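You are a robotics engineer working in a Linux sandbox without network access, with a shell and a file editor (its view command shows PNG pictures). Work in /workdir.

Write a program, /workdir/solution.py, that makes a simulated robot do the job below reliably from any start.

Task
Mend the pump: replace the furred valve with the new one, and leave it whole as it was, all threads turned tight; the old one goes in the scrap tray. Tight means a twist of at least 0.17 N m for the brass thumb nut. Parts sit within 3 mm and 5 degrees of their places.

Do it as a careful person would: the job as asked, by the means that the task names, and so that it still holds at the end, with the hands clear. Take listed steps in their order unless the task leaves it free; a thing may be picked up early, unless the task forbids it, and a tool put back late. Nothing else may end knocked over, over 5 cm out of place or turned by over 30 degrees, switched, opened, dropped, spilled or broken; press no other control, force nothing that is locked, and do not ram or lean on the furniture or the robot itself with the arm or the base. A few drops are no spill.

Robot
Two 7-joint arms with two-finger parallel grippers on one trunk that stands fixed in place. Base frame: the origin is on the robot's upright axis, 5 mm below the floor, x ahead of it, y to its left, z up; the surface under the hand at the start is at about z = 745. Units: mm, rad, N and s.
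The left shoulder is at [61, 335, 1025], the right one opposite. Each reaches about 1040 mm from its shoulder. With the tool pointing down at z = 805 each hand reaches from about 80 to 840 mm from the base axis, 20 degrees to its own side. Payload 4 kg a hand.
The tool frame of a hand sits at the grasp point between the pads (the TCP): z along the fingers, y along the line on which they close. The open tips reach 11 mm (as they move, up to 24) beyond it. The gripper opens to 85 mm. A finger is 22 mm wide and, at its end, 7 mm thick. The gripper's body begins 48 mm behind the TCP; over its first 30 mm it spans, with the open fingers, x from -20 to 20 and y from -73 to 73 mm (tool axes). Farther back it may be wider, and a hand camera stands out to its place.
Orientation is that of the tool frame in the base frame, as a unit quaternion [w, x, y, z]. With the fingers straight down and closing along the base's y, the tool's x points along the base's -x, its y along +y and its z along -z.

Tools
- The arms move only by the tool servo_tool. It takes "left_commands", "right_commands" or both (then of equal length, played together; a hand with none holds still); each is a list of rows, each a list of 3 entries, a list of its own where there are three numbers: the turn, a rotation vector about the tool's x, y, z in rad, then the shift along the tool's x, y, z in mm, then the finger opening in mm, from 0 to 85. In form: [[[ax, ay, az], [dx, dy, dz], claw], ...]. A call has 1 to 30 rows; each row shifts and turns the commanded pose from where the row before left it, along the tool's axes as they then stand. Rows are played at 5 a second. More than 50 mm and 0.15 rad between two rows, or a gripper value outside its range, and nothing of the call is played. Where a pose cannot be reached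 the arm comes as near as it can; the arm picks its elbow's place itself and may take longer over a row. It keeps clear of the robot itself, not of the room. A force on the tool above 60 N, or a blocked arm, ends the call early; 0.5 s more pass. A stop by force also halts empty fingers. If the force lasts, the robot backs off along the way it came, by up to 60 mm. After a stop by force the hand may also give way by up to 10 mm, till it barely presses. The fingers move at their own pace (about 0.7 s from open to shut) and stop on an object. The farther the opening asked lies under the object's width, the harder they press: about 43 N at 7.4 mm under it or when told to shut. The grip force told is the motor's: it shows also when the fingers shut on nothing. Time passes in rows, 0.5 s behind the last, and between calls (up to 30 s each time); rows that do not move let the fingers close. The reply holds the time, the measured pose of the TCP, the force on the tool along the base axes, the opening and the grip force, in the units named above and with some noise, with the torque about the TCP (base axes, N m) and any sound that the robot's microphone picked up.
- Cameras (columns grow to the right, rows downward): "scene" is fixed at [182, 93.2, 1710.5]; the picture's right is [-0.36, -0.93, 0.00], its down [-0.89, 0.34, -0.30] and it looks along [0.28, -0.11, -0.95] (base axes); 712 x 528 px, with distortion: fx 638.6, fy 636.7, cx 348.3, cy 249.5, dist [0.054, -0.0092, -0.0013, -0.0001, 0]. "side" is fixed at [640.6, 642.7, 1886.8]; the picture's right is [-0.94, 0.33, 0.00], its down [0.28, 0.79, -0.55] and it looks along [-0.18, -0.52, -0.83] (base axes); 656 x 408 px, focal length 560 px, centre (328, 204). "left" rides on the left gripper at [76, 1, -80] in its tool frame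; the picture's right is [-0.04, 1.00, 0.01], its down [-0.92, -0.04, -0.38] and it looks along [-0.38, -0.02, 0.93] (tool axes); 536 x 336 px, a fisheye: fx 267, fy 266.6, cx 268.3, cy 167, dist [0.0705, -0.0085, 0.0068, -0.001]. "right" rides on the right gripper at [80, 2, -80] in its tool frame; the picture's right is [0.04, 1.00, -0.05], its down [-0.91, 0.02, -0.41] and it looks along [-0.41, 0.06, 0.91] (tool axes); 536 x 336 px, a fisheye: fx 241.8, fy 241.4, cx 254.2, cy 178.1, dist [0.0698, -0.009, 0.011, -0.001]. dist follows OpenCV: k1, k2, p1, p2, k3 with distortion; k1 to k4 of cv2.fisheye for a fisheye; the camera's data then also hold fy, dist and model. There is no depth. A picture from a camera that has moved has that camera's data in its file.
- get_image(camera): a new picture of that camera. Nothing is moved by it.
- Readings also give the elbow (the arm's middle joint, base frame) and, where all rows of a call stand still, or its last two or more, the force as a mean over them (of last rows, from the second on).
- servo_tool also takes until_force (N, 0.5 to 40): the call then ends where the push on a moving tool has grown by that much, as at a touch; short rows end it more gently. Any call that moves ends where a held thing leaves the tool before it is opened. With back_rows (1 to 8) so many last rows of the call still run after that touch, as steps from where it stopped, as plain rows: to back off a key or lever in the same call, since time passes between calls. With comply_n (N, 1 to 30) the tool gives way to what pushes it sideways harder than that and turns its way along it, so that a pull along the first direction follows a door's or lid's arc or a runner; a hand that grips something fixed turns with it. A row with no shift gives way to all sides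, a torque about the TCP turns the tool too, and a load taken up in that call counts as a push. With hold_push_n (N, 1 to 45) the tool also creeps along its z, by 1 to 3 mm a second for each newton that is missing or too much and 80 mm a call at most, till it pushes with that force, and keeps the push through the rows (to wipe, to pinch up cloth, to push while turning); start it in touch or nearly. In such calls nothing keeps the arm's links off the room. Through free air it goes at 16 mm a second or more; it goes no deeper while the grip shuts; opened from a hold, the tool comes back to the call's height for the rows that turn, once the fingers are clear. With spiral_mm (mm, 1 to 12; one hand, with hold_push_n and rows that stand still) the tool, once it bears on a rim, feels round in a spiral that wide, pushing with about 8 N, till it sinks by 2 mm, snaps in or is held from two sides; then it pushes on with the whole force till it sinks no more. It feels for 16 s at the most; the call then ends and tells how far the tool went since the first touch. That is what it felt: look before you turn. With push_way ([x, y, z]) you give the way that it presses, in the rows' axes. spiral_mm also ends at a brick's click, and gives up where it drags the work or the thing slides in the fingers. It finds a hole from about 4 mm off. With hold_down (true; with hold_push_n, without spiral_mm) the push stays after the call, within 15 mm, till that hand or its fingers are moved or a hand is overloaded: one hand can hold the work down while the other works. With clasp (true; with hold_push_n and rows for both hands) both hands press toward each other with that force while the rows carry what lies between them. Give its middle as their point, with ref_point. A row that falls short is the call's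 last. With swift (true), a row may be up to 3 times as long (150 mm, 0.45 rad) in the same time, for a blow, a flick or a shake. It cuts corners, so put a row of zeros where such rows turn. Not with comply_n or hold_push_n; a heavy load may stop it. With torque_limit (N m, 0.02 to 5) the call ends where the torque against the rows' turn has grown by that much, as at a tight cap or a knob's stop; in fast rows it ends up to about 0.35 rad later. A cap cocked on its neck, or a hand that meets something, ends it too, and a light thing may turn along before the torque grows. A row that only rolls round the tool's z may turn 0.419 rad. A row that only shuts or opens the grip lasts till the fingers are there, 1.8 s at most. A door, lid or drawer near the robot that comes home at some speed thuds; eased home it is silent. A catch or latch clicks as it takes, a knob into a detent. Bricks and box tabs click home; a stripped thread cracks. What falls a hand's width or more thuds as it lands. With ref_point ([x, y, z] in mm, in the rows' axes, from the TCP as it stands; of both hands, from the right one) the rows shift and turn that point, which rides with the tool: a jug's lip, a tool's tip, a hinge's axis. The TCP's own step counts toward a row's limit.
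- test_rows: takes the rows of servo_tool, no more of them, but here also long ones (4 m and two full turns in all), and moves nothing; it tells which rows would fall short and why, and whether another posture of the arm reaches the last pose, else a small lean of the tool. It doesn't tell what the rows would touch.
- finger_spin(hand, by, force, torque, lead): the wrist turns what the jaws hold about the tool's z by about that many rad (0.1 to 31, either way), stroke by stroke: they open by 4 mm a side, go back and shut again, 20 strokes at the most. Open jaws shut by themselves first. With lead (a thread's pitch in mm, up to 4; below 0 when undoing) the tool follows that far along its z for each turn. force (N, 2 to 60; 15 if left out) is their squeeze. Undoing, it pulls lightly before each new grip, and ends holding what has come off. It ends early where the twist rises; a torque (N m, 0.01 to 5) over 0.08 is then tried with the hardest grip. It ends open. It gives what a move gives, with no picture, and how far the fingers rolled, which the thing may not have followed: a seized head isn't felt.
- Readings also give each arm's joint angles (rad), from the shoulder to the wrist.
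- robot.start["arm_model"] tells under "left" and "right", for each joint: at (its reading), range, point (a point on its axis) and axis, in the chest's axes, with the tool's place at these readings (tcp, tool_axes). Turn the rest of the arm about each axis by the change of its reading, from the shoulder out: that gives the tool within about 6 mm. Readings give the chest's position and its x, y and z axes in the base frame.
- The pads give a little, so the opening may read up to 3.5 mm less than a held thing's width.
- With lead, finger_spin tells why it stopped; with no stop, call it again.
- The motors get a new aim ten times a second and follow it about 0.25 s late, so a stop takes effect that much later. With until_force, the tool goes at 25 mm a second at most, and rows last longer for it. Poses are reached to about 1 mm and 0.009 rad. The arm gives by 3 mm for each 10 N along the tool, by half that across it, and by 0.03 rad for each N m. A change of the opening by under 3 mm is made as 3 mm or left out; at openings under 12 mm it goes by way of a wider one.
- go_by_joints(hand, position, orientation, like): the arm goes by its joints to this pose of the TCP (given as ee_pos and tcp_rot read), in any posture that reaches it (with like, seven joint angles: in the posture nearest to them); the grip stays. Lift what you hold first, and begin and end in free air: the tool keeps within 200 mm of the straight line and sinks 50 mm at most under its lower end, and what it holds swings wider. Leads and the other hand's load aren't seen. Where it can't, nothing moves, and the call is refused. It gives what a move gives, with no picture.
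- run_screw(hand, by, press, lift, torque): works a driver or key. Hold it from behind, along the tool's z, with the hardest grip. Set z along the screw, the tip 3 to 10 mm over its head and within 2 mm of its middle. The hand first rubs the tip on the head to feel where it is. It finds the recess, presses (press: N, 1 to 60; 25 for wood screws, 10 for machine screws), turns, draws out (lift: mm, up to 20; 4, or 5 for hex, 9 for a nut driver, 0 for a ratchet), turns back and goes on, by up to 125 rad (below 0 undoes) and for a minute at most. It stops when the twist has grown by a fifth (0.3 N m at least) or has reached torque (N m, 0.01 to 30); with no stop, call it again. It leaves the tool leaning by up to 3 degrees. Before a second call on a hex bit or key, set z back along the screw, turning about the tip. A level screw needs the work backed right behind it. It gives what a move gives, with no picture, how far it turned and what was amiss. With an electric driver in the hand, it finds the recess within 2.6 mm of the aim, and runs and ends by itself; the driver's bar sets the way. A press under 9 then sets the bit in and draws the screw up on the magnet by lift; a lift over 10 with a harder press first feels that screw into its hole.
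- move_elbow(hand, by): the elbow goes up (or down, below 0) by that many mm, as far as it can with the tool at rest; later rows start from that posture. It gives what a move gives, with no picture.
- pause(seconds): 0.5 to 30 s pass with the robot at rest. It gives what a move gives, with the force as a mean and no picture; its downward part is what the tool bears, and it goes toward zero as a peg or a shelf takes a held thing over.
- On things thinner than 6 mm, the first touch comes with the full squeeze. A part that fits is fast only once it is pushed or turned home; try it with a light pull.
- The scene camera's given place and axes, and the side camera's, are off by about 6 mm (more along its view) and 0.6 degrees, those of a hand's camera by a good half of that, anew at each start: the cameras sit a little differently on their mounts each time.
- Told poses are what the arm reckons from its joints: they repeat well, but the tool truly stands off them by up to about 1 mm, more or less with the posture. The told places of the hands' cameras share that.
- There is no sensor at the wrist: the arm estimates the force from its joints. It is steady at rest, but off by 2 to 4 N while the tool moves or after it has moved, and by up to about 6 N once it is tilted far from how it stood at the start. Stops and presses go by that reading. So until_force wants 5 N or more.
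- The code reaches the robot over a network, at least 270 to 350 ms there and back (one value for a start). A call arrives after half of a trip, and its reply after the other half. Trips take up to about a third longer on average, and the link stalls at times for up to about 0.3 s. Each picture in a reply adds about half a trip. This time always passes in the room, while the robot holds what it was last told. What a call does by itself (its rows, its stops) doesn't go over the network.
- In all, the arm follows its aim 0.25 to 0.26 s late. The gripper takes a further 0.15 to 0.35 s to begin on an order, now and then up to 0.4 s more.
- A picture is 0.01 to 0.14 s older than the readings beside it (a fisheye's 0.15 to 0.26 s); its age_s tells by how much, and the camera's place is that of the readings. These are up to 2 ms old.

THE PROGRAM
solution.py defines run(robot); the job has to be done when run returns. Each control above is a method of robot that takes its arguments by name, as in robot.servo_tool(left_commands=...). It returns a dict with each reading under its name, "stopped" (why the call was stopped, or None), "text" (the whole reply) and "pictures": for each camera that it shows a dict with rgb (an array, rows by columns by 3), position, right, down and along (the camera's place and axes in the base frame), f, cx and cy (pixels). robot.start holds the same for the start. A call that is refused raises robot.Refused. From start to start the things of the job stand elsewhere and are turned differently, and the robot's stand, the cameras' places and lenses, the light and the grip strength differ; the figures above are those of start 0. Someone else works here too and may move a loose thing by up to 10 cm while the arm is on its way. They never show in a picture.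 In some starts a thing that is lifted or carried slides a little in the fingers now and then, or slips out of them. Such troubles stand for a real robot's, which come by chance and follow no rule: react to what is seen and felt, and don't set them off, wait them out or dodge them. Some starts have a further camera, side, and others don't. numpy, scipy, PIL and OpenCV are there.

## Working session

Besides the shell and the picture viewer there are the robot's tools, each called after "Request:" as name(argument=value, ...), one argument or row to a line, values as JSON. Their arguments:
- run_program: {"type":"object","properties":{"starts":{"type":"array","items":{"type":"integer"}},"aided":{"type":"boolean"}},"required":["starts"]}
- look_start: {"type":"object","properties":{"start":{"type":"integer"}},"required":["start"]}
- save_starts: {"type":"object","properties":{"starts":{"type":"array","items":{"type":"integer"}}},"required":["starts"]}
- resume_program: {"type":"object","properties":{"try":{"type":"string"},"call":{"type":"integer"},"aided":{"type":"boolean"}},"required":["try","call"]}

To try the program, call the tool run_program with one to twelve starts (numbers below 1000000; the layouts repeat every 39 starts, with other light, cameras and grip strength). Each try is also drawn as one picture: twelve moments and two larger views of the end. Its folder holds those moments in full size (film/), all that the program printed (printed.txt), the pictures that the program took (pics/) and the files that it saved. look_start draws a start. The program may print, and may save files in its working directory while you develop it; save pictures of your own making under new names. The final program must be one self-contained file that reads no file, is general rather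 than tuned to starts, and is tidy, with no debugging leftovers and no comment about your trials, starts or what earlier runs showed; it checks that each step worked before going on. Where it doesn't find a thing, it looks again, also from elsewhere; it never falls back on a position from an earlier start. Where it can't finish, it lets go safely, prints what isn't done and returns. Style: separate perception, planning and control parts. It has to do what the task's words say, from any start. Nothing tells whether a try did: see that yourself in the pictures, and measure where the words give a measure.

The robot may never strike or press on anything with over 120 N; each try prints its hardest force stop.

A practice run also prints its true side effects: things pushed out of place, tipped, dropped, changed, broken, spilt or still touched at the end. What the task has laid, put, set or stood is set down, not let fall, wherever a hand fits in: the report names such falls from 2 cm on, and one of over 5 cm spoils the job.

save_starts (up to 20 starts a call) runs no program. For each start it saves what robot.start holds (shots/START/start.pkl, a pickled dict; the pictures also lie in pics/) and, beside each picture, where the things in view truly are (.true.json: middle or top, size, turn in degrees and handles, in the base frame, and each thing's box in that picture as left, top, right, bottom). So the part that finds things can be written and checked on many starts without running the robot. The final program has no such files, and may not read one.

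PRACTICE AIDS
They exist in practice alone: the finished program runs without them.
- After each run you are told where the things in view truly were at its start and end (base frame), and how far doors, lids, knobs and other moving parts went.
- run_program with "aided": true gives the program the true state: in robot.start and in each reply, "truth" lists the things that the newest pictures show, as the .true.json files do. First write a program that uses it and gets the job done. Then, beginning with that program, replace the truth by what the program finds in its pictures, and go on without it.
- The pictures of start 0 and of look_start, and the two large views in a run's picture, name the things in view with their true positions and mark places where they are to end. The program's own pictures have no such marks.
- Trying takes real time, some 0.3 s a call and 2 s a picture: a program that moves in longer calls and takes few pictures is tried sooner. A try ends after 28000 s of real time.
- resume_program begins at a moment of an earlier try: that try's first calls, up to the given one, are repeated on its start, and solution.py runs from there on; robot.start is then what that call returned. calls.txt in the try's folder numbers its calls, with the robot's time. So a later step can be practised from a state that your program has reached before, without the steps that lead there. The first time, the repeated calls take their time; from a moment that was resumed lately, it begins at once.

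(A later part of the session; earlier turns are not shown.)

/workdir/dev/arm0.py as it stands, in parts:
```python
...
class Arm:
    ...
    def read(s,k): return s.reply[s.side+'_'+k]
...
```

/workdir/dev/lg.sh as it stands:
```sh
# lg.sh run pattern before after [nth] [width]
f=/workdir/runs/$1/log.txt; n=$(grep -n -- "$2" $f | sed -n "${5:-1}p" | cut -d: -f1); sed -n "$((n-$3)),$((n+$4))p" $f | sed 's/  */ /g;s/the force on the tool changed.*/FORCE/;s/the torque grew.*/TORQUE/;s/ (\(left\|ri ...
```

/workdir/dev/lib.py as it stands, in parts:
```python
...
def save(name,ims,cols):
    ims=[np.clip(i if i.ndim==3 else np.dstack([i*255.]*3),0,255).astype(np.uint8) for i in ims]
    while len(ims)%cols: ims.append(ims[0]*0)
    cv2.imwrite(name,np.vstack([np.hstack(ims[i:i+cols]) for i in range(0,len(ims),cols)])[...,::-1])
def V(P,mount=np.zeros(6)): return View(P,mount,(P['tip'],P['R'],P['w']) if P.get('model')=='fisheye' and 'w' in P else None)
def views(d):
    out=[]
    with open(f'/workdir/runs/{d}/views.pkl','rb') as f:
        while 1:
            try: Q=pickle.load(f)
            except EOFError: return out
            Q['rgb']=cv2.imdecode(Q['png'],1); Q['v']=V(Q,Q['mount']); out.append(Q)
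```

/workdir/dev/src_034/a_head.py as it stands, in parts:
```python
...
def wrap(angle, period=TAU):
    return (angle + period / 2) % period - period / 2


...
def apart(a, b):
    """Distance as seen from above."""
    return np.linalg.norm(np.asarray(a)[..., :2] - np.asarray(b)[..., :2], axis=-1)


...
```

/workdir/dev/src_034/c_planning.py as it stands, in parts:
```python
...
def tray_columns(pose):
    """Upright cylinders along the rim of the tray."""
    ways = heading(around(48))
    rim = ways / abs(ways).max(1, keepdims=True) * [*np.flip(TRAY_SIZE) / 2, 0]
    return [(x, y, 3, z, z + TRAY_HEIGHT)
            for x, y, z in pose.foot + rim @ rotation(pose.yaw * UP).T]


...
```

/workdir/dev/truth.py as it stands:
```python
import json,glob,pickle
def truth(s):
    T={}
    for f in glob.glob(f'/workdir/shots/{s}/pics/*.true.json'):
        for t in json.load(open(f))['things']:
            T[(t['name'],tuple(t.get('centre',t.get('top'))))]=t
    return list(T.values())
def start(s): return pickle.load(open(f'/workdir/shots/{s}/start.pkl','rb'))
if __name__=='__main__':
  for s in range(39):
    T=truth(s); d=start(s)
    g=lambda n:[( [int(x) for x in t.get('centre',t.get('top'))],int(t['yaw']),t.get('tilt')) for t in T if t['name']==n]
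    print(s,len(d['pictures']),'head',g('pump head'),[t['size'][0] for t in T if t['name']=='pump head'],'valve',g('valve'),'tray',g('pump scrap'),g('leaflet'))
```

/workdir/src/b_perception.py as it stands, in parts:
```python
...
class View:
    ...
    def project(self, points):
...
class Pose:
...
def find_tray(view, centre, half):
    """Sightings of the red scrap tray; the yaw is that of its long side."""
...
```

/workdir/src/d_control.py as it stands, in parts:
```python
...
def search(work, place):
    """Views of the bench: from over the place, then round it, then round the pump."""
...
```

Request:
run_program(
  starts=[23420,23426,23400,23403,23407,23409,23413,23416,23418,23427,23430,23433],
)

```text
start 23420: the program ran to its end; ended at 1101 s after 348 calls; force stops 0; side effects: none; picture: runs/036_start23420/film.png
truly, at the start (base frame, mm): valve middle [628.0, 159.0, 746.0], turned 141.0 degrees; pump head middle [673.0, 1.0, 851.0], turned -57.0 degrees; brass thumb nut middle [706.0, 23.0, 850.0], turned -143.0 degrees; brass thumb nut middle [618.0, 11.0, 849.0], turned -57.0 degrees; brass thumb nut middle [661.0, -54.0, 851.0], turned 110.0 degrees; pump scrap top [706.0, -160.0, 738.0], turned 97.0 degrees; red plug middle [697.0, 430.0, 740.0], turned -57.0 degrees
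truly, at the end (base frame, mm): valve middle [665.0, -5.0, 834.0], turned 123.0 degrees; pump head middle [673.0, 2.0, 851.0], turned -57.0 degrees; brass thumb nut middle [706.0, 23.0, 849.0], turned 33.0 degrees; brass thumb nut middle [618.0, 11.0, 849.0], turned 83.0 degrees; brass thumb nut middle [661.0, -54.0, 849.0], turned 29.0 degrees; furred valve middle [707.0, -160.0, 750.0], turned -57.0 degrees; pump scrap top [706.0, -160.0, 738.0], turned 97.0 degrees; white plug middle [658.0, 489.0, 740.0], turned -57.0 degrees; red plug middle [697.0, 430.0, 740.0], turned -57.0 degrees
The pump is mended.
real 1098 s, clock 1101, calls 348

start 23426: the program ran to its end; ended at 1019 s after 344 calls; force stops 0; side effects: none; picture: runs/036_start23426/film.png
truly, at the start (base frame, mm): valve middle [455.0, 149.0, 744.0], turned -24.0 degrees; pump head middle [468.0, -5.0, 842.0], turned -99.0 degrees; brass thumb nut middle [505.0, -11.0, 841.0], turned -99.0 degrees; brass thumb nut middle [436.0, 37.0, 841.0], turned -99.0 degrees; brass thumb nut middle [425.0, -35.0, 842.0], turned -32.0 degrees; pump scrap top [446.0, -165.0, 736.0], turned -85.0 degrees; spacer tube middle [343.0, -260.0, 780.0], turned -90.0 degrees; spacer tube middle [342.0, -310.0, 780.0], turned -90.0 degrees; vent dome middle [498.0, -344.0, 753.0], turned -67.0 degrees; spacer tube middle [342.0, -359.0, 780.0], turned -90.0 degrees; scrap tray middle [446.0, -165.0, 745.0], turned -85.0 degrees; spacer holder middle [342.0, -310.0, 745.0], turned -90.0 degrees; sealing washer middle [278.0, -319.0, 736.0], turned -119.0 degrees; sealing washer middle [266.0, -435.0, 736.0], turned -67.0 degrees; leaflet middle [823.0, -88.0, 870.0], turned -100.0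 degrees
truly, at the end (base frame, mm): valve middle [459.0, -4.0, 827.0], turned -39.0 degrees; pump head middle [468.0, -5.0, 842.0], turned -99.0 degrees; brass thumb nut middle [505.0, -11.0, 841.0], turned -58.0 degrees; brass thumb nut middle [436.0, 37.0, 841.0], turned -83.0 degrees; brass thumb nut middle [425.0, -35.0, 841.0], turned 75.0 degrees; furred valve middle [447.0, -166.0, 748.0], turned -99.0 degrees; pump scrap top [446.0, -165.0, 736.0], turned -85.0 degrees; vent base middle [430.0, -617.0, 781.0], turned -82.0 degrees; fly screen middle [422.0, -785.0, 767.0], turned -76.0 degrees; spacer tube middle [342.0, -359.0, 780.0], turned -90.0 degrees; sealing washer middle [256.0, -488.0, 736.0], turned -131.0 degrees; thumb nut middle [215.0, -554.0, 740.0], turned -73.0 degrees; leaflet middle [744.0, -581.0, 870.0], turned -101.0 degrees; sealing washer middle [266.0, -435.0, 736.0], turned -67.0 degrees; vent dome middle [498.0, -344.0, 753.0], turned -67.0 degrees; spacer tube middle [342.0, -310.0, 780.0], turned -90.0 degrees
The pump is mended.
real 1145 s, clock 1018, calls 344

start 23400: the program ran to its end; ended at 1203 s after 395 calls; force stops 0; side effects: none; picture: runs/036_start23400/film.png
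truly, at the start (base frame, mm): valve middle [534.0, 131.0, 757.0], turned 55.0 degrees; pump head middle [454.0, 16.0, 859.0], turned -93.0 degrees; brass thumb nut middle [493.0, 14.0, 858.0], turned -93.0 degrees; brass thumb nut middle [417.0, 56.0, 858.0], turned -93.0 degrees; brass thumb nut middle [413.0, -20.0, 858.0], turned -93.0 degrees; pump scrap top [435.0, -149.0, 749.0], turned -77.0 degrees; spacer tube middle [341.0, -281.0, 793.0], turned -83.0 degrees; spacer tube middle [347.0, -330.0, 793.0], turned -83.0 degrees; scrap tray middle [435.0, -149.0, 757.0], turned -77.0 degrees; spacer tube middle [353.0, -379.0, 793.0], turned -83.0 degrees; spacer holder middle [347.0, -330.0, 758.0], turned -83.0 degrees; sealing washer middle [284.0, -320.0, 749.0], turned -80.0 degrees; vent dome middle [561.0, -373.0, 764.0], turned -111.0 degrees; sealing washer middle [350.0, -454.0, 749.0], turned -68.0 degrees; sealing washer middle [271.0, -434.0, 749.0], turned -59.0 degrees
truly, at the end (base frame, mm): valve middle [445.0, 16.0, 843.0], turned 27.0 degrees; pump head middle [455.0, 15.0, 859.0], turned -93.0 degrees; brass thumb nut middle [493.0, 14.0, 858.0], turned 84.0 degrees; brass thumb nut middle [417.0, 56.0, 858.0], turned 118.0 degrees; brass thumb nut middle [413.0, -20.0, 858.0], turned 110.0 degrees; furred valve middle [435.0, -149.0, 760.0], turned -93.0 degrees; pump scrap top [435.0, -149.0, 749.0], turned -77.0 degrees; vent base middle [484.0, -573.0, 794.0], turned -95.0 degrees; spacer tube middle [353.0, -379.0, 793.0], turned -83.0 degrees; sealing washer middle [350.0, -454.0, 749.0], turned -68.0 degrees; fly screen middle [497.0, -788.0, 782.0], turned -49.0 degrees; thumb nut middle [254.0, -518.0, 753.0], turned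 -44.0 degrees; spacer tube middle [347.0, -330.0, 793.0], turned -83.0 degrees; sealing washer middle [271.0, -434.0, 749.0], turned -59.0 degrees; fan wheel middle [381.0, -803.0, 755.0], turned -93.0 degrees; vent dome middle [561.0, -373.0, 764.0], turned -111.0 degrees
Setback: the pump head is no longer where it was.
The pump is mended.
real 1309 s, clock 1203, calls 395

start 23403: the program ran to its end; ended at 1333 s after 468 calls; force stops 0; side effects: pump scrap was pushed out of place; picture: runs/036_start23403/film.png
truly, at the start (base frame, mm): valve middle [652.0, 82.0, 753.0], turned 160.0 degrees; pump head middle [553.0, 87.0, 854.0], turned -85.0 degrees; brass thumb nut middle [591.0, 91.0, 855.0], turned -137.0 degrees; brass thumb nut middle [510.0, 121.0, 854.0], turned 124.0 degrees; brass thumb nut middle [518.0, 46.0, 853.0], turned -85.0 degrees; pump scrap top [567.0, -60.0, 745.0], turned -93.0 degrees; spacer tube middle [511.0, -241.0, 790.0], turned -81.0 degrees; spacer tube middle [519.0, -292.0, 790.0], turned -81.0 degrees; scrap tray middle [567.0, -60.0, 753.0], turned -93.0 degrees
truly, at the end (base frame, mm): valve middle [544.0, 87.0, 838.0], turned 155.0 degrees; pump head middle [553.0, 87.0, 854.0], turned -85.0 degrees; brass thumb nut middle [591.0, 91.0, 853.0], turned 68.0 degrees; brass thumb nut middle [510.0, 121.0, 853.0], turned 90.0 degrees; brass thumb nut middle [518.0, 46.0, 853.0], turned -167.0 degrees; furred valve middle [619.0, -72.0, 756.0], turned -85.0 degrees; pump scrap top [617.0, -73.0, 745.0], turned -92.0 degrees; thumb nut middle [465.0, -521.0, 748.0], turned -93.0 degrees; sealing washer middle [489.0, -416.0, 745.0], turned -85.0 degrees; vent base middle [605.0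, -507.0, 790.0], turned -31.0 degrees; spacer tube middle [527.0, -342.0, 790.0], turned -81.0 degrees; fan wheel middle [596.0, -733.0, 752.0], turned -85.0 degrees; sealing washer middle [444.0, -350.0, 745.0], turned -85.0 degrees; spacer tube middle [519.0, -292.0, 790.0], turned -81.0 degrees; sealing washer middle [410.0, -318.0, 745.0], turned -96.0 degrees; spacer holder middle [519.0, -292.0, 754.0], turned -81.0 degrees
Setback: the thumb nut slipped out of the fingers.
Setback: the pump head is no longer where it was.
Setback: the thumb nut slipped out of the fingers.
Setback: the thumb nut had toppled over.
The pump is mended.
real 1286 s, clock 1333, calls 468

start 23407: the program ran to its end; ended at 1141 s after 380 calls; force stops 0; side effects: none; picture: runs/036_start23407/film.png
truly, at the start (base frame, mm): valve middle [347.0, -7.0, 746.0], turned 179.0 degrees; pump head middle [483.0, -138.0, 846.0], turned -98.0 degrees; brass thumb nut middle [520.0, -143.0, 846.0], turned 122.0 degrees; brass thumb nut middle [451.0, -95.0, 847.0], turned -78.0 degrees; brass thumb nut middle [440.0, -169.0, 845.0], turned -98.0 degrees; pump scrap top [410.0, -286.0, 739.0], turned -62.0 degrees; spacer tube middle [354.0, -437.0, 786.0], turned -97.0 degrees; scrap tray middle [410.0, -286.0, 747.0], turned -62.0 degrees; spacer tube middle [347.0, -490.0, 786.0], turned -97.0 degrees; red plug middle [788.0, 166.0, 742.0], turned -98.0 degrees
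truly, at the end (base frame, mm): valve middle [474.0, -136.0, 830.0], turned -159.0 degrees; pump head middle [483.0, -137.0, 846.0], turned -98.0 degrees; brass thumb nut middle [520.0, -143.0, 845.0], turned -43.0 degrees; brass thumb nut middle [451.0, -95.0, 845.0], turned 76.0 degrees; brass thumb nut middle [440.0, -169.0, 845.0], turned -24.0 degrees; furred valve middle [410.0, -286.0, 750.0], turned -99.0 degrees; pump scrap top [410.0, -286.0, 739.0], turned -62.0 degrees; spacer tube middle [341.0, -542.0, 786.0], turned -97.0 degrees; spacer tube middle [347.0, -490.0, 786.0], turned -97.0 degrees; spacer tube middle [354.0, -437.0, 786.0], turned -97.0 degrees; vent dome middle [506.0, -464.0, 757.0], turned -125.0 degrees; spacer holder middle [347.0, -490.0, 749.0], turned -97.0 degrees; vent base middle [467.0, -718.0, 784.0], turned -157.0 degrees; sealing washer middle [306.0, -625.0, 739.0], turned -74.0 degrees; sealing washer middle [256.0, -547.0, 739.0], turned -76.0 degrees; sealing washer middle [256.0, -481.0, 739.0], turned -111.0 degrees
Setback: the fingers missed the new valve.
The pump is mended.
real 1188 s, clock 1141, calls 380

start 23409: the program ran to its end; ended at 1021 s after 346 calls; force stops 0; side effects: none; picture: runs/036_start23409/film.png
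truly, at the start (base frame, mm): valve middle [431.0, 86.0, 759.0], turned 110.0 degrees; pump head middle [520.0, -27.0, 863.0], turned -79.0 degrees; brass thumb nut middle [559.0, -20.0, 862.0], turned 90.0 degrees; brass thumb nut middle [474.0, 3.0, 862.0], turned -79.0 degrees; brass thumb nut middle [488.0, -73.0, 862.0], turned -79.0 degrees; pump scrap top [665.0, -41.0, 751.0], turned 135.0 degrees; spacer tube middle [526.0, -342.0, 795.0], turned -82.0 degrees; spacer tube middle [533.0, -392.0, 795.0], turned -82.0 degrees; spacer tube middle [540.0, -442.0, 795.0], turned -82.0 degrees; spacer holder middle [533.0, -392.0, 760.0], turned -82.0 degrees; sealing washer middle [456.0, -416.0, 751.0], turned -68.0 degrees
truly, at the end (base frame, mm): valve middle [511.0, -29.0, 846.0], turned 101.0 degrees; pump head middle [521.0, -27.0, 863.0], turned -79.0 degrees; brass thumb nut middle [559.0, -20.0, 862.0], turned -56.0 degrees; brass thumb nut middle [474.0, 3.0, 862.0], turned 32.0 degrees; brass thumb nut middle [488.0, -73.0, 862.0], turned 146.0 degrees; furred valve middle [667.0, -41.0, 763.0], turned -79.0 degrees; pump scrap top [665.0, -41.0, 751.0], turned 135.0 degrees; thumb nut middle [498.0, -585.0, 754.0], turned -42.0 degrees; spacer tube middle [540.0, -442.0, 795.0], turned -82.0 degrees; sealing washer middle [505.0, -501.0, 751.0], turned -104.0 degrees; sealing washer middle [417.0, -444.0, 751.0], turned -35.0 degrees; spacer tube middle [533.0, -392.0, 795.0], turned -82.0 degrees; sealing washer middle [456.0, -416.0, 751.0], turned -68.0 degrees; spacer tube middle [526.0, -342.0, 795.0], turned -82.0 degrees; spacer holder middle [533.0, -392.0, 760.0], turned -82.0 degrees; vent base middle [678.0, -540.0, 795.0], turned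 -35.0 degrees
The pump is mended.
real 1104 s, clock 1021, calls 346

start 23413: the program ran to its end; ended at 1116 s after 359 calls; force stops 0; side effects: none; picture: runs/036_start23413/film.png
truly, at the start (base frame, mm): valve middle [541.0, 30.0, 752.0], turned -27.0 degrees; pump head middle [665.0, -70.0, 857.0], turned -51.0 degrees; brass thumb nut middle [696.0, -45.0, 856.0], turned -51.0 degrees; brass thumb nut middle [609.0, -65.0, 856.0], turned -51.0 degrees; brass thumb nut middle [658.0, -126.0, 857.0], turned -85.0 degrees; pump scrap top [682.0, 91.0, 744.0], turned 46.0 degrees
truly, at the end (base frame, mm): valve middle [658.0, -76.0, 841.0], turned -51.0 degrees; pump head middle [664.0, -70.0, 857.0], turned -51.0 degrees; brass thumb nut middle [696.0, -45.0, 856.0], turned -107.0 degrees; brass thumb nut middle [609.0, -65.0, 856.0], turned -42.0 degrees; brass thumb nut middle [658.0, -126.0, 856.0], turned 4.0 degrees; furred valve middle [681.0, 92.0, 756.0], turned 74.0 degrees; pump scrap top [682.0, 91.0, 744.0], turned 46.0 degrees; white plug middle [606.0, 415.0, 747.0], turned -51.0 degrees; red plug middle [650.0, 360.0, 747.0], turned -51.0 degrees
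The pump is mended.
real 1114 s, clock 1116, calls 359

start 23416: the program ran to its end; ended at 1155 s after 377 calls; force stops 0; side effects: none; picture: runs/036_start23416/film.png
truly, at the start (base frame, mm): valve middle [553.0, -67.0, 743.0], turned 74.0 degrees; pump head middle [584.0, 73.0, 848.0], turned -40.0 degrees; brass thumb nut middle [610.0, 104.0, 848.0], turned 85.0 degrees; brass thumb nut middle [529.0, 68.0, 847.0], turned 156.0 degrees; brass thumb nut middle [589.0, 17.0, 847.0], turned -40.0 degrees; pump scrap top [707.0, -32.0, 735.0], turned -31.0 degrees; red plug middle [485.0, 492.0, 737.0], turned -40.0 degrees; leaflet middle [844.0, 322.0, 854.0], turned -34.0 degrees; white plug middle [431.0, 537.0, 737.0], turned -40.0 degrees
truly, at the end (base frame, mm): valve middle [579.0, 66.0, 831.0], turned 80.0 degrees; pump head middle [585.0, 73.0, 848.0], turned -40.0 degrees; brass thumb nut middle [610.0, 104.0, 847.0], turned 62.0 degrees; brass thumb nut middle [529.0, 68.0, 847.0], turned 71.0 degrees; brass thumb nut middle [589.0, 17.0, 847.0], turned 163.0 degrees; furred valve middle [708.0, -30.0, 747.0], turned -40.0 degrees; pump scrap top [707.0, -32.0, 735.0], turned -31.0 degrees; white plug middle [431.0, 537.0, 737.0], turned -40.0 degrees; red plug middle [485.0, 492.0, 737.0], turned -40.0 degrees
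The pump is mended.
real 1140 s, clock 1155, calls 377

start 23418: the program ran to its end; ended at 1117 s after 354 calls; force stops 0; side effects: none; picture: runs/036_start23418/film.png
truly, at the start (base frame, mm): valve middle [372.0, 101.0, 742.0], turned -96.0 degrees; pump head middle [439.0, -38.0, 845.0], turned -90.0 degrees; brass thumb nut middle [478.0, -38.0, 844.0], turned 120.0 degrees; brass thumb nut middle [400.0, 1.0, 845.0], turned 16.0 degrees; brass thumb nut middle [400.0, -76.0, 844.0], turned -156.0 degrees; pump scrap top [350.0, -165.0, 734.0], turned 67.0 degrees; spacer tube middle [356.0, -317.0, 778.0], turned -79.0 degrees; spacer tube middle [365.0, -365.0, 778.0], turned -79.0 degrees; vent dome middle [551.0, -364.0, 749.0], turned -57.0 degrees; spacer tube middle [374.0, -414.0, 778.0], turned -79.0 degrees; scrap tray middle [350.0, -165.0, 742.0], turned 67.0 degrees; spacer holder middle [365.0, -365.0, 743.0], turned -79.0 degrees; leaflet middle [759.0, -97.0, 863.0], turned -88.0 degrees; sealing washer middle [301.0, -408.0, 734.0], turned -87.0 degrees; sealing washer middle [310.0, -469.0, 734.0], turned -44.0 degrees
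truly, at the end (base frame, mm): valve middle [430.0, -37.0, 828.0], turned -90.0 degrees; pump head middle [439.0, -37.0, 845.0], turned -90.0 degrees; brass thumb nut middle [478.0, -38.0, 843.0], turned -168.0 degrees; brass thumb nut middle [400.0, 1.0, 843.0], turned 155.0 degrees; brass thumb nut middle [400.0, -76.0, 843.0], turned 67.0 degrees; furred valve middle [352.0, -163.0, 746.0], turned -130.0 degrees; pump scrap top [350.0, -165.0, 734.0], turned 67.0 degrees; vent base middle [430.0, -627.0, 779.0], turned -136.0 degrees; spacer tube middle [374.0, -414.0, 778.0], turned -79.0 degrees; thumb nut middle [283.0, -636.0, 738.0], turned -80.0 degrees; spacer tube middle [365.0, -365.0, 778.0], turned -79.0 degrees; sealing washer middle [278.0, -546.0, 734.0], turned -98.0 degrees; sealing washer middle [310.0, -469.0, 734.0], turned -44.0 degrees; fly screen middle [518.0, -791.0, 767.0], turned -122.0 degrees; sealing washer middle [301.0, -408.0, 734.0], turned -87.0 degrees; spacer tube middle [356.0, -317.0, 778.0], turned -79.0 degrees
The pump is mended.
real 1155 s, clock 1117, calls 354

start 23427: the program ran to its end; ended at 1036 s after 360 calls; force stops 0; side effects: none; picture: runs/036_start23427/film.png
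truly, at the start (base frame, mm): valve middle [430.0, 111.0, 751.0], turned 162.0 degrees; pump head middle [494.0, -54.0, 852.0], turned -76.0 degrees; brass thumb nut middle [531.0, -44.0, 850.0], turned -76.0 degrees; brass thumb nut middle [447.0, -27.0, 852.0], turned -179.0 degrees; brass thumb nut middle [466.0, -99.0, 851.0], turned -61.0 degrees; pump scrap top [610.0, -57.0, 743.0], turned 178.0 degrees; spacer tube middle [504.0, -306.0, 788.0], turned -74.0 degrees; spacer tube middle [518.0, -354.0, 788.0], turned -74.0 degrees; spacer tube middle [532.0, -402.0, 788.0], turned -74.0 degrees; spacer holder middle [518.0, -354.0, 752.0], turned -74.0 degrees; scrap tray middle [610.0, -57.0, 751.0], turned 178.0 degrees; sealing washer middle [457.0, -412.0, 744.0], turned -121.0 degrees
truly, at the end (base frame, mm): valve middle [485.0, -56.0, 836.0], turned 165.0 degrees; pump head middle [494.0, -53.0, 852.0], turned -76.0 degrees; brass thumb nut middle [531.0, -44.0, 850.0], turned 117.0 degrees; brass thumb nut middle [447.0, -27.0, 850.0], turned -122.0 degrees; brass thumb nut middle [466.0, -99.0, 850.0], turned -121.0 degrees; furred valve middle [611.0, -56.0, 755.0], turned -76.0 degrees; pump scrap top [610.0, -57.0, 743.0], turned 178.0 degrees; thumb nut middle [464.0, -604.0, 747.0], turned -58.0 degrees; sealing washer middle [430.0, -519.0, 744.0], turned -63.0 degrees; sealing washer middle [499.0, -550.0, 744.0], turned -103.0 degrees; spacer tube middle [532.0, -402.0, 788.0], turned -74.0 degrees; sealing washer middle [457.0, -412.0, 744.0], turned -121.0 degrees; spacer tube middle [518.0, -354.0, 788.0], turned -74.0 degrees; vent base middle [642.0, -580.0, 788.0], turned -28.0 degrees; spacer tube middle [504.0, -306.0, 788.0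], turned -74.0 degrees; spacer holder middle [518.0, -354.0, 752.0], turned -74.0 degrees
Setback: the thumb nut is no longer where it was.
The pump is mended.
real 1094 s, clock 1036, calls 360

start 23430: the program ran to its end; ended at 1047 s after 341 calls; force stops 0; side effects: none; picture: runs/036_start23430/film.png
truly, at the start (base frame, mm): valve middle [330.0, 117.0, 753.0], turned 154.0 degrees; pump head middle [420.0, -45.0, 854.0], turned -85.0 degrees; brass thumb nut middle [458.0, -42.0, 853.0], turned 23.0 degrees; brass thumb nut middle [378.0, -12.0, 854.0], turned -121.0 degrees; brass thumb nut middle [385.0, -86.0, 853.0], turned -127.0 degrees; pump scrap top [444.0, -193.0, 746.0], turned -74.0 degrees; spacer tube middle [365.0, -385.0, 792.0], turned -79.0 degrees; spacer tube middle [375.0, -437.0, 792.0], turned -79.0 degrees; scrap tray middle [444.0, -193.0, 754.0], turned -74.0 degrees; spacer tube middle [385.0, -488.0, 792.0], turned -79.0 degrees; spacer holder middle [375.0, -437.0, 755.0], turned -79.0 degrees; vent dome middle [513.0, -411.0, 762.0], turned -50.0 degrees
truly, at the end (base frame, mm): valve middle [411.0, -46.0, 837.0], turned 155.0 degrees; pump head middle [420.0, -45.0, 854.0], turned -85.0 degrees; brass thumb nut middle [458.0, -42.0, 852.0], turned 82.0 degrees; brass thumb nut middle [378.0, -12.0, 852.0], turned -9.0 degrees; brass thumb nut middle [385.0, -86.0, 852.0], turned 9.0 degrees; furred valve middle [444.0, -193.0, 757.0], turned -84.0 degrees; pump scrap top [444.0, -193.0, 746.0], turned -74.0 degrees; spacer tube middle [385.0, -488.0, 792.0], turned -79.0 degrees; spacer tube middle [375.0, -437.0, 792.0], turned -79.0 degrees; thumb nut middle [374.0, -582.0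, 749.0], turned -74.0 degrees; vent base middle [524.0, -634.0, 790.0], turned -69.0 degrees; sealing washer middle [335.0, -550.0, 746.0], turned -64.0 degrees; spacer tube middle [365.0, -385.0, 792.0], turned -79.0 degrees; spacer holder middle [375.0, -437.0, 755.0], turned -79.0 degrees; sealing washer middle [302.0, -485.0, 746.0], turned -83.0 degrees; vent dome middle [513.0, -411.0, 762.0], turned -50.0 degrees
The pump is mended.
real 1106 s, clock 1047, calls 341

start 23433: the program ran to its end; ended at 1019 s after 345 calls; force stops 0; side effects: none; picture: runs/036_start23433/film.png
truly, at the start (base frame, mm): valve middle [619.0, -20.0, 757.0], turned 78.0 degrees; pump head middle [461.0, -55.0, 856.0], turned -85.0 degrees; brass thumb nut middle [499.0, -52.0, 854.0], turned 7.0 degrees; brass thumb nut middle [421.0, -21.0, 855.0], turned 65.0 degrees; brass thumb nut middle [427.0, -95.0, 855.0], turned -59.0 degrees; pump scrap top [375.0, 71.0, 749.0], turned -161.0 degrees; scrap tray middle [375.0, 71.0, 757.0], turned -161.0 degrees; spacer tube middle [379.0, -310.0, 796.0], turned -77.0 degrees; spacer tube middle [391.0, -361.0, 796.0], turned -77.0 degrees; spacer tube middle [403.0, -412.0, 796.0], turned -77.0 degrees; spacer holder middle [391.0, -361.0, 759.0], turned -77.0 degrees; sealing washer middle [312.0, -428.0, 750.0], turned -64.0 degrees
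truly, at the end (base frame, mm): valve middle [452.0, -56.0, 840.0], turned 95.0 degrees; pump head middle [462.0, -55.0, 856.0], turned -85.0 degrees; brass thumb nut middle [499.0, -52.0, 854.0], turned 153.0 degrees; brass thumb nut middle [421.0, -21.0, 854.0], turned -114.0 degrees; brass thumb nut middle [427.0, -95.0, 854.0], turned -170.0 degrees; furred valve middle [375.0, 71.0, 761.0], turned -85.0 degrees; pump scrap top [375.0, 71.0, 749.0], turned -161.0 degrees; thumb nut middle [418.0, -586.0, 753.0], turned -118.0 degrees; spacer tube middle [403.0, -412.0, 796.0], turned -77.0 degrees; sealing washer middle [395.0, -486.0, 750.0], turned -61.0 degrees; sealing washer middle [328.0, -604.0, 750.0], turned -48.0 degrees; spacer tube middle [391.0, -361.0, 796.0], turned -77.0 degrees; vent base middle [587.0, -633.0, 794.0], turned -80.0 degrees; sealing washer middle [312.0, -428.0, 750.0], turned -64.0 degrees; vent dome middle [597.0, -432.0, 765.0], turned -11.0 degrees; spacer holder middle [391.0, -361.0, 759.0], turned -77.0 degrees
The pump is mended.
real 1109 s, clock 1019, calls 345
```

```bash
cd /workdir && grep -n "> park\|> put_aside\|> fetch\|> set_down\|! \|< measure\|> reach_for\|< toppled\|> remove\|> retrieve" runs/036_start23403/log.txt | sed 's/  */ /g' | cut -c1-130 | head -70; cd dev; cat > y5.py <<'E'
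from lib import *
Q=views('036_start23403'); last=None
for i,q in enumerate(Q):
    if not q['pump']: continue
    for p in find_tray(q['v'],np.array([580,-60,q['pump']['foot'][2]]),60)[:1]:
        if last is None or apart(last,p.foot)>6: print(i,q['tag'],p.foot,p.score); last=p.foot
        else: print(i,end=' ')
E
python3 y5.py
```

```text
119: 68 197.8 > park
120: 68 197.8 > set_down [524.7 219.5 741.2]
132: 72 208.0 > retrieve thumb nut
179: 96 302.6 > park
180: 96 302.6 > set_down [458.7 191.5 741.2]
192: 100 311.9 > retrieve thumb nut
249: 130 435.2 > park
250: 130 435.2 > set_down [436.7 1.5 741.2]
252: 131 437.5 ! set_down Trouble('the thumb nut slipped out of the fingers')
253: 131 437.5 ! park Trouble('the thumb nut slipped out of the fingers')
254: 131 437.5 > retrieve thumb nut
269: 138 451.0 < measure Pose([421.8 -48.1 741.6] yaw 0.0 tilt 0.0 s0.00)
286: 145 470.2 > park
287: 145 470.2 > set_down [654.7 211.5 741.2]
299: 149 480.0 > retrieve pump head
317: 156 494.4 > set_down [617.7 -73.5 745.2]
329: 160 504.0 > retrieve furred valve
346: 166 511.3 < measure Pose([616.9 -72.7 744.6] yaw 6.9 tilt 1.8 s0.00)
353: 168 513.2 > fetch new valve [542.7 85.5 876.6] 0.10
367: 174 521.3 < measure Pose([650.4 81.2 740.3] yaw 10.5 tilt 2.0 s0.00)
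369: 174 521.3 > reach_for new valve 3.32 0.00
397: 188 544.9 < measure Pose([543.5 85.7 827.2] yaw 5.2 tilt 1.7 s0.00)
400: 188 544.9 > fetch pump head [542.7 85.5 876.6] 0.10
414: 194 553.2 < measure Pose([653.8 211.3 740.3] yaw 5.6 tilt 1.3 s0.00)
416: 194 553.2 > reach_for pump head 2.19 0.00
419: 196 558.8 ! pick_up Trouble('the pump head is no longer where it was')
420: 196 558.8 ! fetch Trouble('the pump head is no longer where it was')
421: 196 558.8 > fetch pump head [542.7 85.5 876.6] 0.10
435: 202 569.6 < measure Pose([630.6 156.9 741.7] yaw 6.1 tilt 0.6 s0.00)
437: 202 569.6 > reach_for pump head 4.29 0.00
467: 214 596.8 > fetch thumb nut [590.7 90.3 861.7]
481: 220 604.0 < measure Pose([524.5 219.7 742. ] yaw 0.0 tilt 0.0 s0.00)
483: 220 604.0 > reach_for thumb nut 5.33 0.00
496: 227 617.2 ! start_thread Trouble('the thumb nut slipped out of the fingers')
497: 227 617.2 > fetch thumb nut [590.7 90.3 861.7]
741: 307 794.4 < toppled_pose Pose([527.2 230.8 741. ] yaw 170.2 tilt 0.0 s0.97)
746: 309 796.7 > reach_for thumb nut -0.17 0.50
755: 314 808.8 > park
756: 314 808.8 > set_down [518.7 219.5 741. ]
770: 319 824.0 ! locate Trouble('the thumb nut had toppled over')
771: 319 824.0 ! fetch Trouble('the thumb nut had toppled over')
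772: 319 824.0 > fetch thumb nut [590.7 90.7 861.5]
786: 325 834.4 < measure Pose([510. 215.4 741.6] yaw 0.0 tilt 0.0 s0.00)
788: 325 834.4 > reach_for thumb nut -0.35 0.00
857: 365 987.4 > fetch thumb nut [509.7 121.5 861.4]
871: 371 995.6 < measure Pose([459.7 191.1 739.6] yaw 0.0 tilt 0.0 s0.00)
873: 371 995.6 > reach_for thumb nut 0.08 0.00
942: 411 1144.3 > fetch thumb nut [516.6 45.9 859.8]
956: 417 1157.1 < measure Pose([421.7 -46.8 742.2] yaw 0.0 tilt 0.0 s0.00)
958: 417 1157.1 > reach_for thumb nut -1.57 0.00
1042: 464 1325.4 < measure Pose([617.6 -72.2 744.6] yaw 5.5 tilt 12.2 s0.00)
8 survey [562.  -57.  741.2] 0.8247053027153015
10 survey [568.  -63.  741.2] 0.6856562495231628
12 14 17 map_bench [562.  -60.  741.2] 0.656339168548584
22 search [616.  -75.  741.2] 0.8421183824539185
23 24 25 26 28 29 31 32 33 34 search [634.  -72.  741.2] 0.6501773595809937
35 measure [598.  -69.  741.2] 0.6707147359848022
44 measure [634.  -69.  741.2] 0.6066005229949951
47 48 search [619.  -72.  741.2] 0.6693561673164368
49 51 57 search [634.  -69.  741.2] 0.6164023876190186
61 search [616.  -75.  741.2] 0.7779423594474792
62 63 64 65 66 measure [601. -78. 741.] 0.622025728225708
67 68 69 search [616. -72. 741.] 0.8529586791992188
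73 75 search [613. -78. 741.] 0.7930858135223389
77 80 measure [601. -78. 741.] 0.7118974328041077
81 search [616. -75. 741.] 0.8278126120567322
82 83 toppled_pose [631. -72. 741.] 0.6284332871437073
85 search [616. -66. 741.] 0.6734827160835266
89 check_hold [613. -72. 741.] 0.7436303496360779
94 95 search [622. -75. 741.] 0.7569576501846313
97 measure [613. -75. 741.] 0.6124190092086792
100 101 102 103 
```

```bash
cd /workdir && sed -n 246,318p runs/036_start23403/log.txt | grep -v "unexpl\|candid" | sed 's/  */ /g;s/the force on the tool changed.*/FORCE/;s/ q \[[^]]*\]//' | cut -c1-130; cd dev; cat > y5.py <<'E'
from lib import *
Q=views('036_start23403'); ims=[]
for i in (17,18,19,20,21,22):
    q=Q[i]; im=q['rgb'].copy()
    for c in tray_columns(Pose(np.array([567,-60,741.]),np.radians(-3))):
        u=q['v'].project(np.array([c[0],c[1],c[4]])); cv2.circle(im,tuple(int(x) for x in u),1,(0,255,0),1)
    ims.append(im)
save('a.png',ims,3)
E
python3 y5.py
```

```text
 129 433.7 > approach [516.9 44.8 871.9] 10
 130 435.2 . l 3 [516.4 44.1 872.4] y-62 l0.1 F [-1. 1.4 -1.4] T -0.16 w 23.3 g 43.3
 130 435.2 < approach False
 130 435.2 > park
 130 435.2 > set_down [436.7 1.5 741.2]
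 131 437.5 . l 11 [436.6 1.8 864.9] y-82 l0.3 F [-0.7 -0.4 1.8] T -0.15 w 0.0 g 31.6 heard: thud stopped in row 8 (left hand): the
 131 437.5 ! set_down Trouble('the thumb nut slipped out of the fingers')
 131 437.5 ! park Trouble('the thumb nut slipped out of the fingers')
 131 437.5 > retrieve thumb nut
 131 437.5 > locate thumb nut
 132 439.7 . l 4 [435.9 1.7 906.9] y-82 l0.1 F [-1. 0.8 -0.3] T -0.16 w 85.1 g 0.1
 133 439.7 PIC 18 search []
 133 439.7 > measure thumb nut Pose([421.4 -47.1 741.2] yaw 0.0 tilt 0.0 s0.61)
 134 447.5 . l 30 [393.4 -14.8 906.5] y69 l0.1 F [ 0.2 -1. 0.2] T -0.21 w 85.1 g 0.0
 135 449.0 . l 3 [389. -16.3 906.7] y47 l0.3 F [-0.1 0.6 0.4] T -0.35 w 85.1 g 0.1
 136 449.0 PIC 19 measure []
 137 451.0 . l 3 [454.4 -77.6 906.5] y47 l0.0 F [-1. 1.2 0.7] T -0.2 w 85.1 g 0.1
 138 451.0 PIC 20 measure []
 138 451.0 fit thumb nut 2 rays d [ 0.4 -1. 0.4] dyaw 0.0 [Pose([421.8 -48.1 741.6] yaw 0.0 tilt 0.0 s0.00) 0.27]
 138 451.0 < measure Pose([421.8 -48.1 741.6] yaw 0.0 tilt 0.0 s0.00)
 138 451.0 < attempt True
 138 451.0 > attempt free_hand remove_head
 138 451.0 > choose_spot pump head
 139 457.7 . l 26 [653.9 214.1 905.2] y-131 l0.5 F [-0.1 -1.6 0.2] T -0.04 w 85.1 g 0.0
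 140 458.9 . l 2 [653.9 213.7 905.7] y-131 l0.3 F [-0.5 -1.6 -0.4] T -0.03 w 85.1 g 0.1
 141 458.9 PIC 21 map_bench []
 141 458.9 > extract pump head 92.00
 141 458.9 > take_hold pump head 2.19
 142 464.3 . l 17 [542.7 85.4 882.8] y126 l0.1 F [-0.8 0.2 1.1] T -0.18 w 37.4 g 0.1
 142 464.3 > approach [542.7 85.5 851.5]
 143 466.5 . l 7 [542.9 85.2 850.7] y126 l0.2 F [-0.1 -0.4 1.8] T -0.03 w 37.4 g 0.0
 143 466.5 < approach False
 144 468.2 . l 1 [542.9 85.2 850.9] y126 l0.2 F [-0.2 0. 2.2] T -0.04 w 26.6 g 43.0
 144 468.2 > approach [542.7 85.5 877.5] 20
 145 470.2 . l 6 [542.6 86.1 877.5] y126 l0.1 F [-0.6 -2.2 -1. ] T -0.26 w 26.6 g 42.5
 145 470.2 < approach False
 145 470.2 > park
 145 470.2 > set_down [654.7 211.5 741.2]
 146 473.5 . l 12 [654.6 212.3 794.7] y126 l0.1 F [-1.1 0.5 -0.9] T -0.1 w 26.6 g 43.1
 146 473.5 > approach [654.7 211.5 770.4]
 147 475.4 . l 5 [654.4 211.3 769.8] y126 l0.1 F [-0.7 0.1 1.5] T -0.31 w 26.6 g 42.4
 147 475.4 < approach False
 147 475.4 > feel 759.44 5
 147 475.4 > approach [654.7 211.5 748.4] 1.50 5.00 16.00
 148 478.5 . l 15 [655.5 211.4 759.5] y126 l0.1 F [0.4 0.7 1.3] T -0.25 w 26.6 g 42.8 stopped in row 12 (left hand): FORCE
 148 478.5 < approach True
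 148 478.5 < feel 0.06
 149 480.0 . l 1 [654.7 211.2 759.9] y126 l0.1 F [ 0.7 -0.2 -0.2] T -0.23 w 36.3 g 0.0
 149 480.0 < set_down True
 149 480.0 > retrieve pump head
 149 480.0 < attempt True
 149 480.0 > attempt free_hand remove_old_valve
 149 480.0 > extract furred valve 86.00
 149 480.0 > take_hold furred valve 2.19
 150 483.9 . l 15 [542.9 85.6 855.3] y126 l0.2 F [-0.2 0.1 1.5] T -0.08 w 23.7 g 0.1
 150 483.9 > approach [542.7 85.5 840.8]
 151 485.4 . l 3 [542.2 85.3 840.8] y126 l0.2 F [ 0.4 -0.8 0.7] T -0.19 w 23.7 g 0.1
 151 485.4 < approach False
 152 487.1 . l 1 [543.4 85.8 841.1] y126 l0.1 F [ 0.5 -1.1 0.5] T -0.22 w 13.3 g 43.1
 152 487.1 > approach [542.7 85.5 866.8] 20
 153 489.3 . l 6 [543.2 85.4 867.1] y126 l0.2 F [ 0.2 -0.7 -0.6] T -0.13 w 13.3 g 42.5
 153 489.3 < approach False
 153 489.3 > lay_in_tray
 153 489.3 > locate_tray
 154 492.3 . l 7 [567.4 -60.1 895.1] y126 l0.0 F [-2.3 -1.4 0.9] T -0.2 w 13.3 g 42.8
 155 494.4 . l 2 [566.7 -61.3 894.9] y126 l0.0 F [-1.8 -0.9 0.5] T -0.21 w 13.3 g 42.9
 156 494.4 PIC 22 search []
 156 494.4 > set_down [617.7 -73.5 745.2]
 157 497.3 . l 7 [617.4 -73.6 795.1] y126 l0.0 F [-0.5 -0.1 1.1] T -0.1 w 13.3 g 42.7
```

View /workdir/dev/a.png

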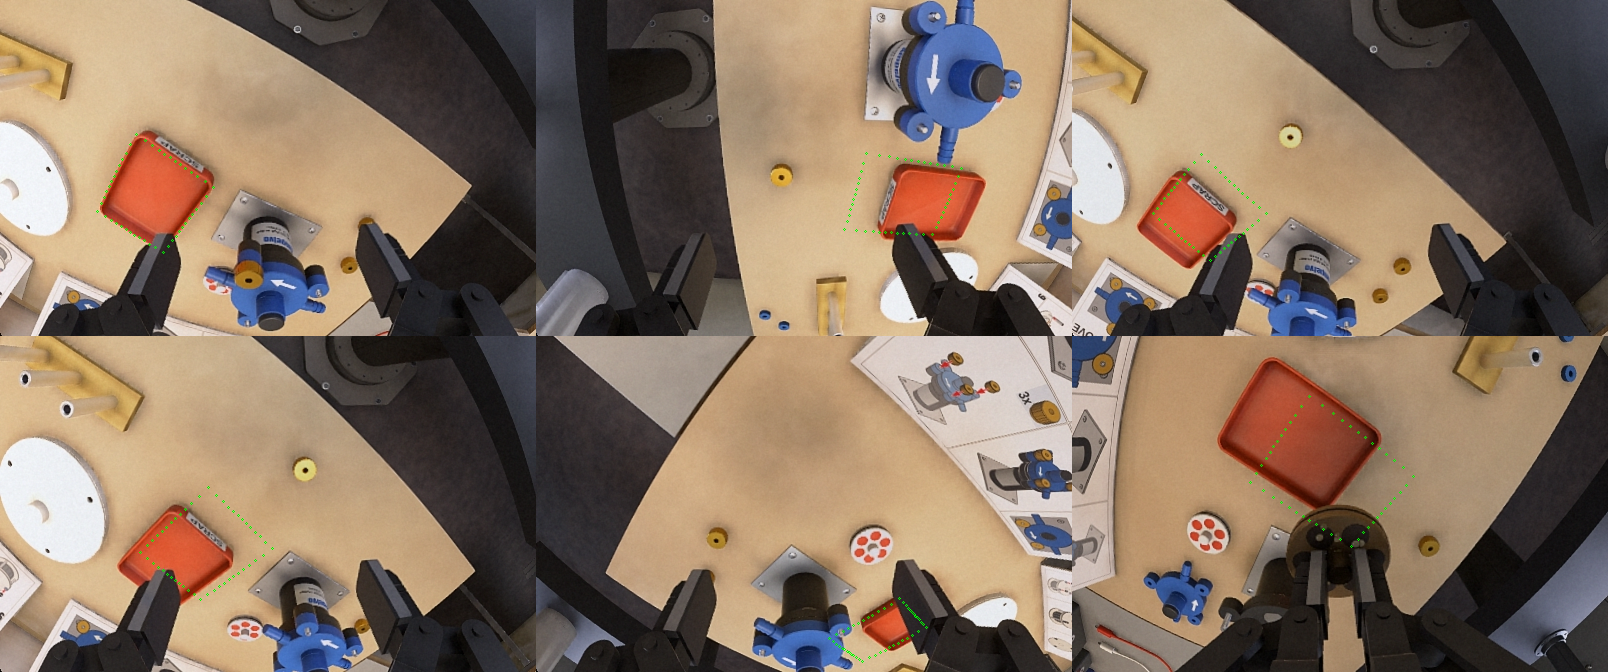

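View /workdir/runs/036_start23403/film.png

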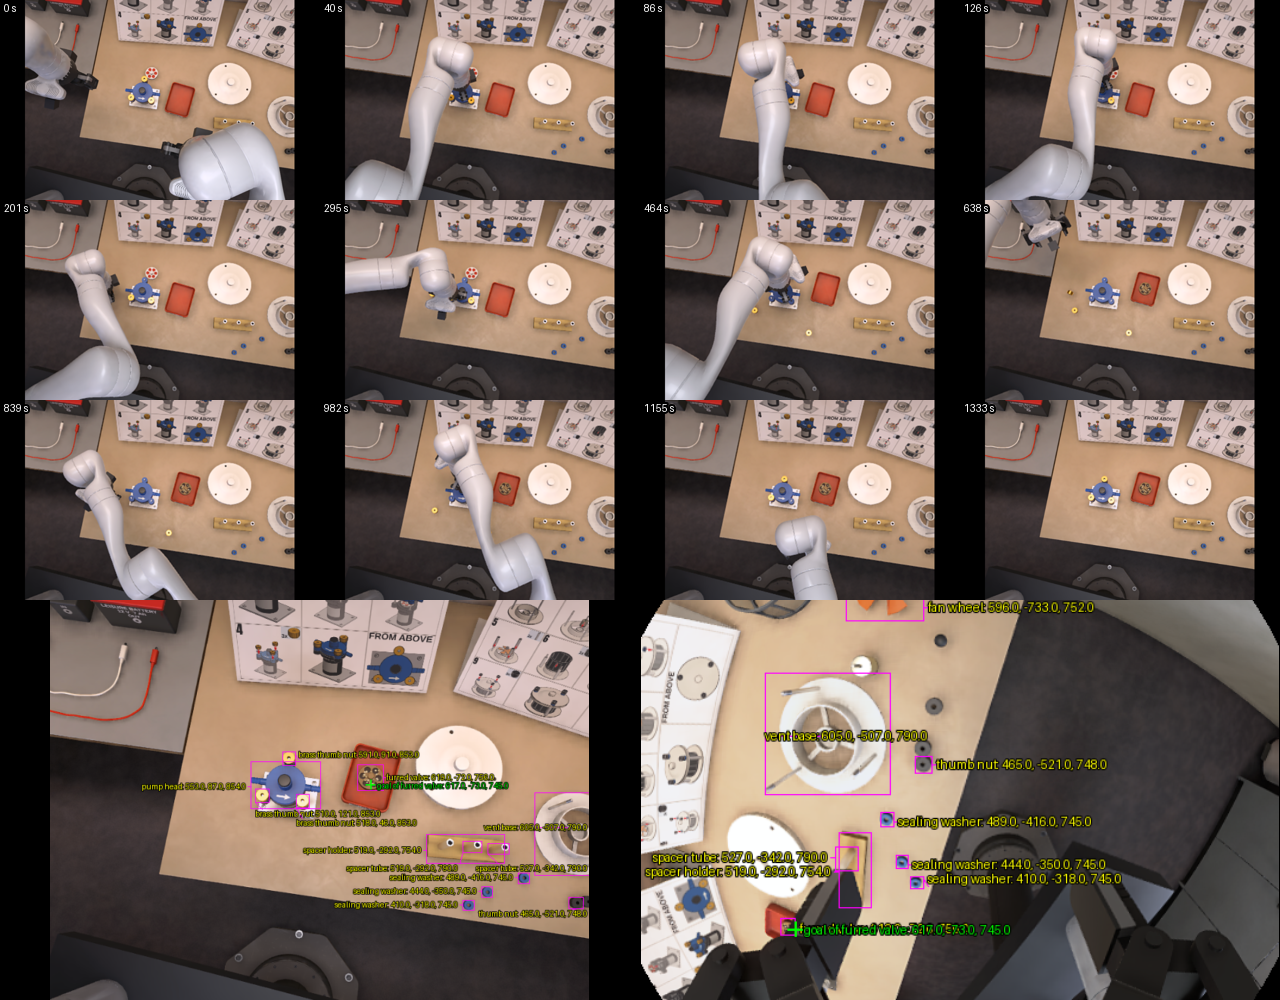

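```bash
cd /workdir && python3 - <<'E'
import glob,re,numpy as np
n=0; moved=0
for f in sorted(glob.glob('runs/0[23]*/log.txt')):
    L=open(f).read().split('\n')
    i=next((k for k,l in enumerate(L) if '> lay_in_tray' in l),None)
    if i is None: continue
    try:
        a=next(l for l in L[i:] if re.search(r' \. [lr] ',l)); b=next(l for l in L[i:] if '> set_down' in l)
    except StopIteration: continue
    p=lambda l: np.array(re.search(r'\[([^\]]*)\]',l).group(1).split(),float)[:2]
    n+=1; d=np.linalg.norm(p(a)-p(b))
    pr=open(f.replace('log.txt','printed.txt')).read()
    moved+= 'no longer' in pr
    if d>9: print(f,p(a),p(b),round(d),pr.count('slipped'),pr.count('no longer'))
print(n,moved)
E
grep -c "no longer" runs/0[23]*/printed.txt | grep -v ":0" | awk -F: '{print $2}' | sort | uniq -c; cat runs/0[23]*/printed.txt | grep "no longer" | sort | uniq -c; sed -n 251p runs/036_start23403/log.txt | cut -c1-330
```

```text
runs/029_start17/log.txt [570.  -64.7] [ 573.1 -165. ] 100 2 0
runs/030_start16/log.txt [604.   46.7] [488.4 238. ] 224 3 0
runs/030_start18/log.txt [398.5 -88.9] [565.4 -46.4] 172 2 0
runs/030_start19/log.txt [ 488.2 -169.5] [347.4 -84.4] 165 3 0
runs/030_start20/log.txt [671.7 -35.8] [556.1 147.6] 217 3 0
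runs/030_start4/log.txt [515.4 -31.6] [362.9 -27.9] 153 2 0
runs/036_start23403/log.txt [567.4 -60.1] [617.7 -73.5] 52 2 1
68 10
     18 1
      1 5
      3 Setback: the new valve is no longer where it was.
      4 Setback: the pump head is no longer where it was.
     14 Setback: the thumb nut is no longer where it was.
      1 fit the new valve the new valve is no longer where it was
      1 topple failed the new valve is no longer where it was
 131  437.5        . l 11 [436.6   1.8 864.9] y-82 l0.3 F [-0.7 -0.4  1.8] T -0.15 w 0.0 g 31.6 q [ 1.3  0.8  1.1  1.6 -0.8  1.3 -1.8] heard: thud stopped in row 8 (left hand): the held thing left the tool; the commanded pose is now the measured one
```

```bash
cd /workdir && for r in 029_start17 030_start16 030_start18 030_start19 030_start20 030_start4; do grep -m1 -A6 "> lay_in_tray" runs/$r/log.txt | grep -m1 "! " | sed 's/  */ /g' | cut -c1-100; done; cd dev && cat > y6.py <<'E'
from lib import *
import os
R=[]
for d in sorted(glob.glob('/workdir/runs/03[126]_start*')+glob.glob('/workdir/runs/02[256]_start*')):
    if not os.path.exists(d+'/views.pkl'): continue
    Q=views(os.path.basename(d)); foot=[q for q in Q if q['pump']][0]['pump']['foot']
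    S_=[q for q in Q if q['tag']=='survey'][:7]
    P=[p for q in S_ for p in find_tray(V(q,S_[-1]['mount']),foot,250)]
    if not P: print(d,'none'); continue
    h=max(P,key=lambda p:p.score)
    for q in Q:
        if q['tag']=='search' and q['w']>80 and apart(q['tip'],h.foot)<25 and q['tip'][2]<foot[2]+190:
            for p in find_tray(q['v'],h.foot,200)[:1]:
                R.append((apart(p.foot,h.foot),abs(np.degrees(wrap(p.yaw-h.yaw,np.pi))),h.score,p.score,int(d.split('start')[1])))
R=np.array(R); print(len(R),np.percentile(R[:,:4],[0,5,50,95,100],axis=0)); print(R[np.argsort(-R[:,0])[:4]]); print(R[np.argsort(-R[:,1])[:4]])
E
python3 y6.py
```

```text
 159 506.6 ! locate_tray Trouble('the furred valve slipped out of the fingers')
 157 486.9 ! locate_tray Trouble('the furred valve slipped out of the fingers')
 156 504.4 ! locate_tray Trouble('the furred valve slipped out of the fingers')
 157 482.4 ! locate_tray Trouble('the furred valve slipped out of the fingers')
 150 501.6 ! locate_tray Trouble('the furred valve slipped out of the fingers')
 151 467.3 ! locate_tray Trouble('the furred valve slipped out of the fingers')
/workdir/runs/025_start1413 none
278 [[0.   0.   0.75 0.74]
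 [0.   0.   0.8  0.83]
 [3.   0.   0.88 0.91]
 [6.   5.   0.94 0.94]
 [6.71 5.   0.96 0.96]]
[[    6.71     0.       0.89     0.89  3916.  ]
 [    6.71     5.       0.8      0.91  3900.  ]
 [    6.       0.       0.93     0.92 23433.  ]
 [    6.       0.       0.93     0.93 23433.  ]]
[[   6.      5.      0.8     0.92 3900.  ]
 [   6.      5.      0.8     0.92 3900.  ]
 [   6.71    5.      0.8     0.91 3900.  ]
 [   6.      5.      0.8     0.92 3900.  ]]
```

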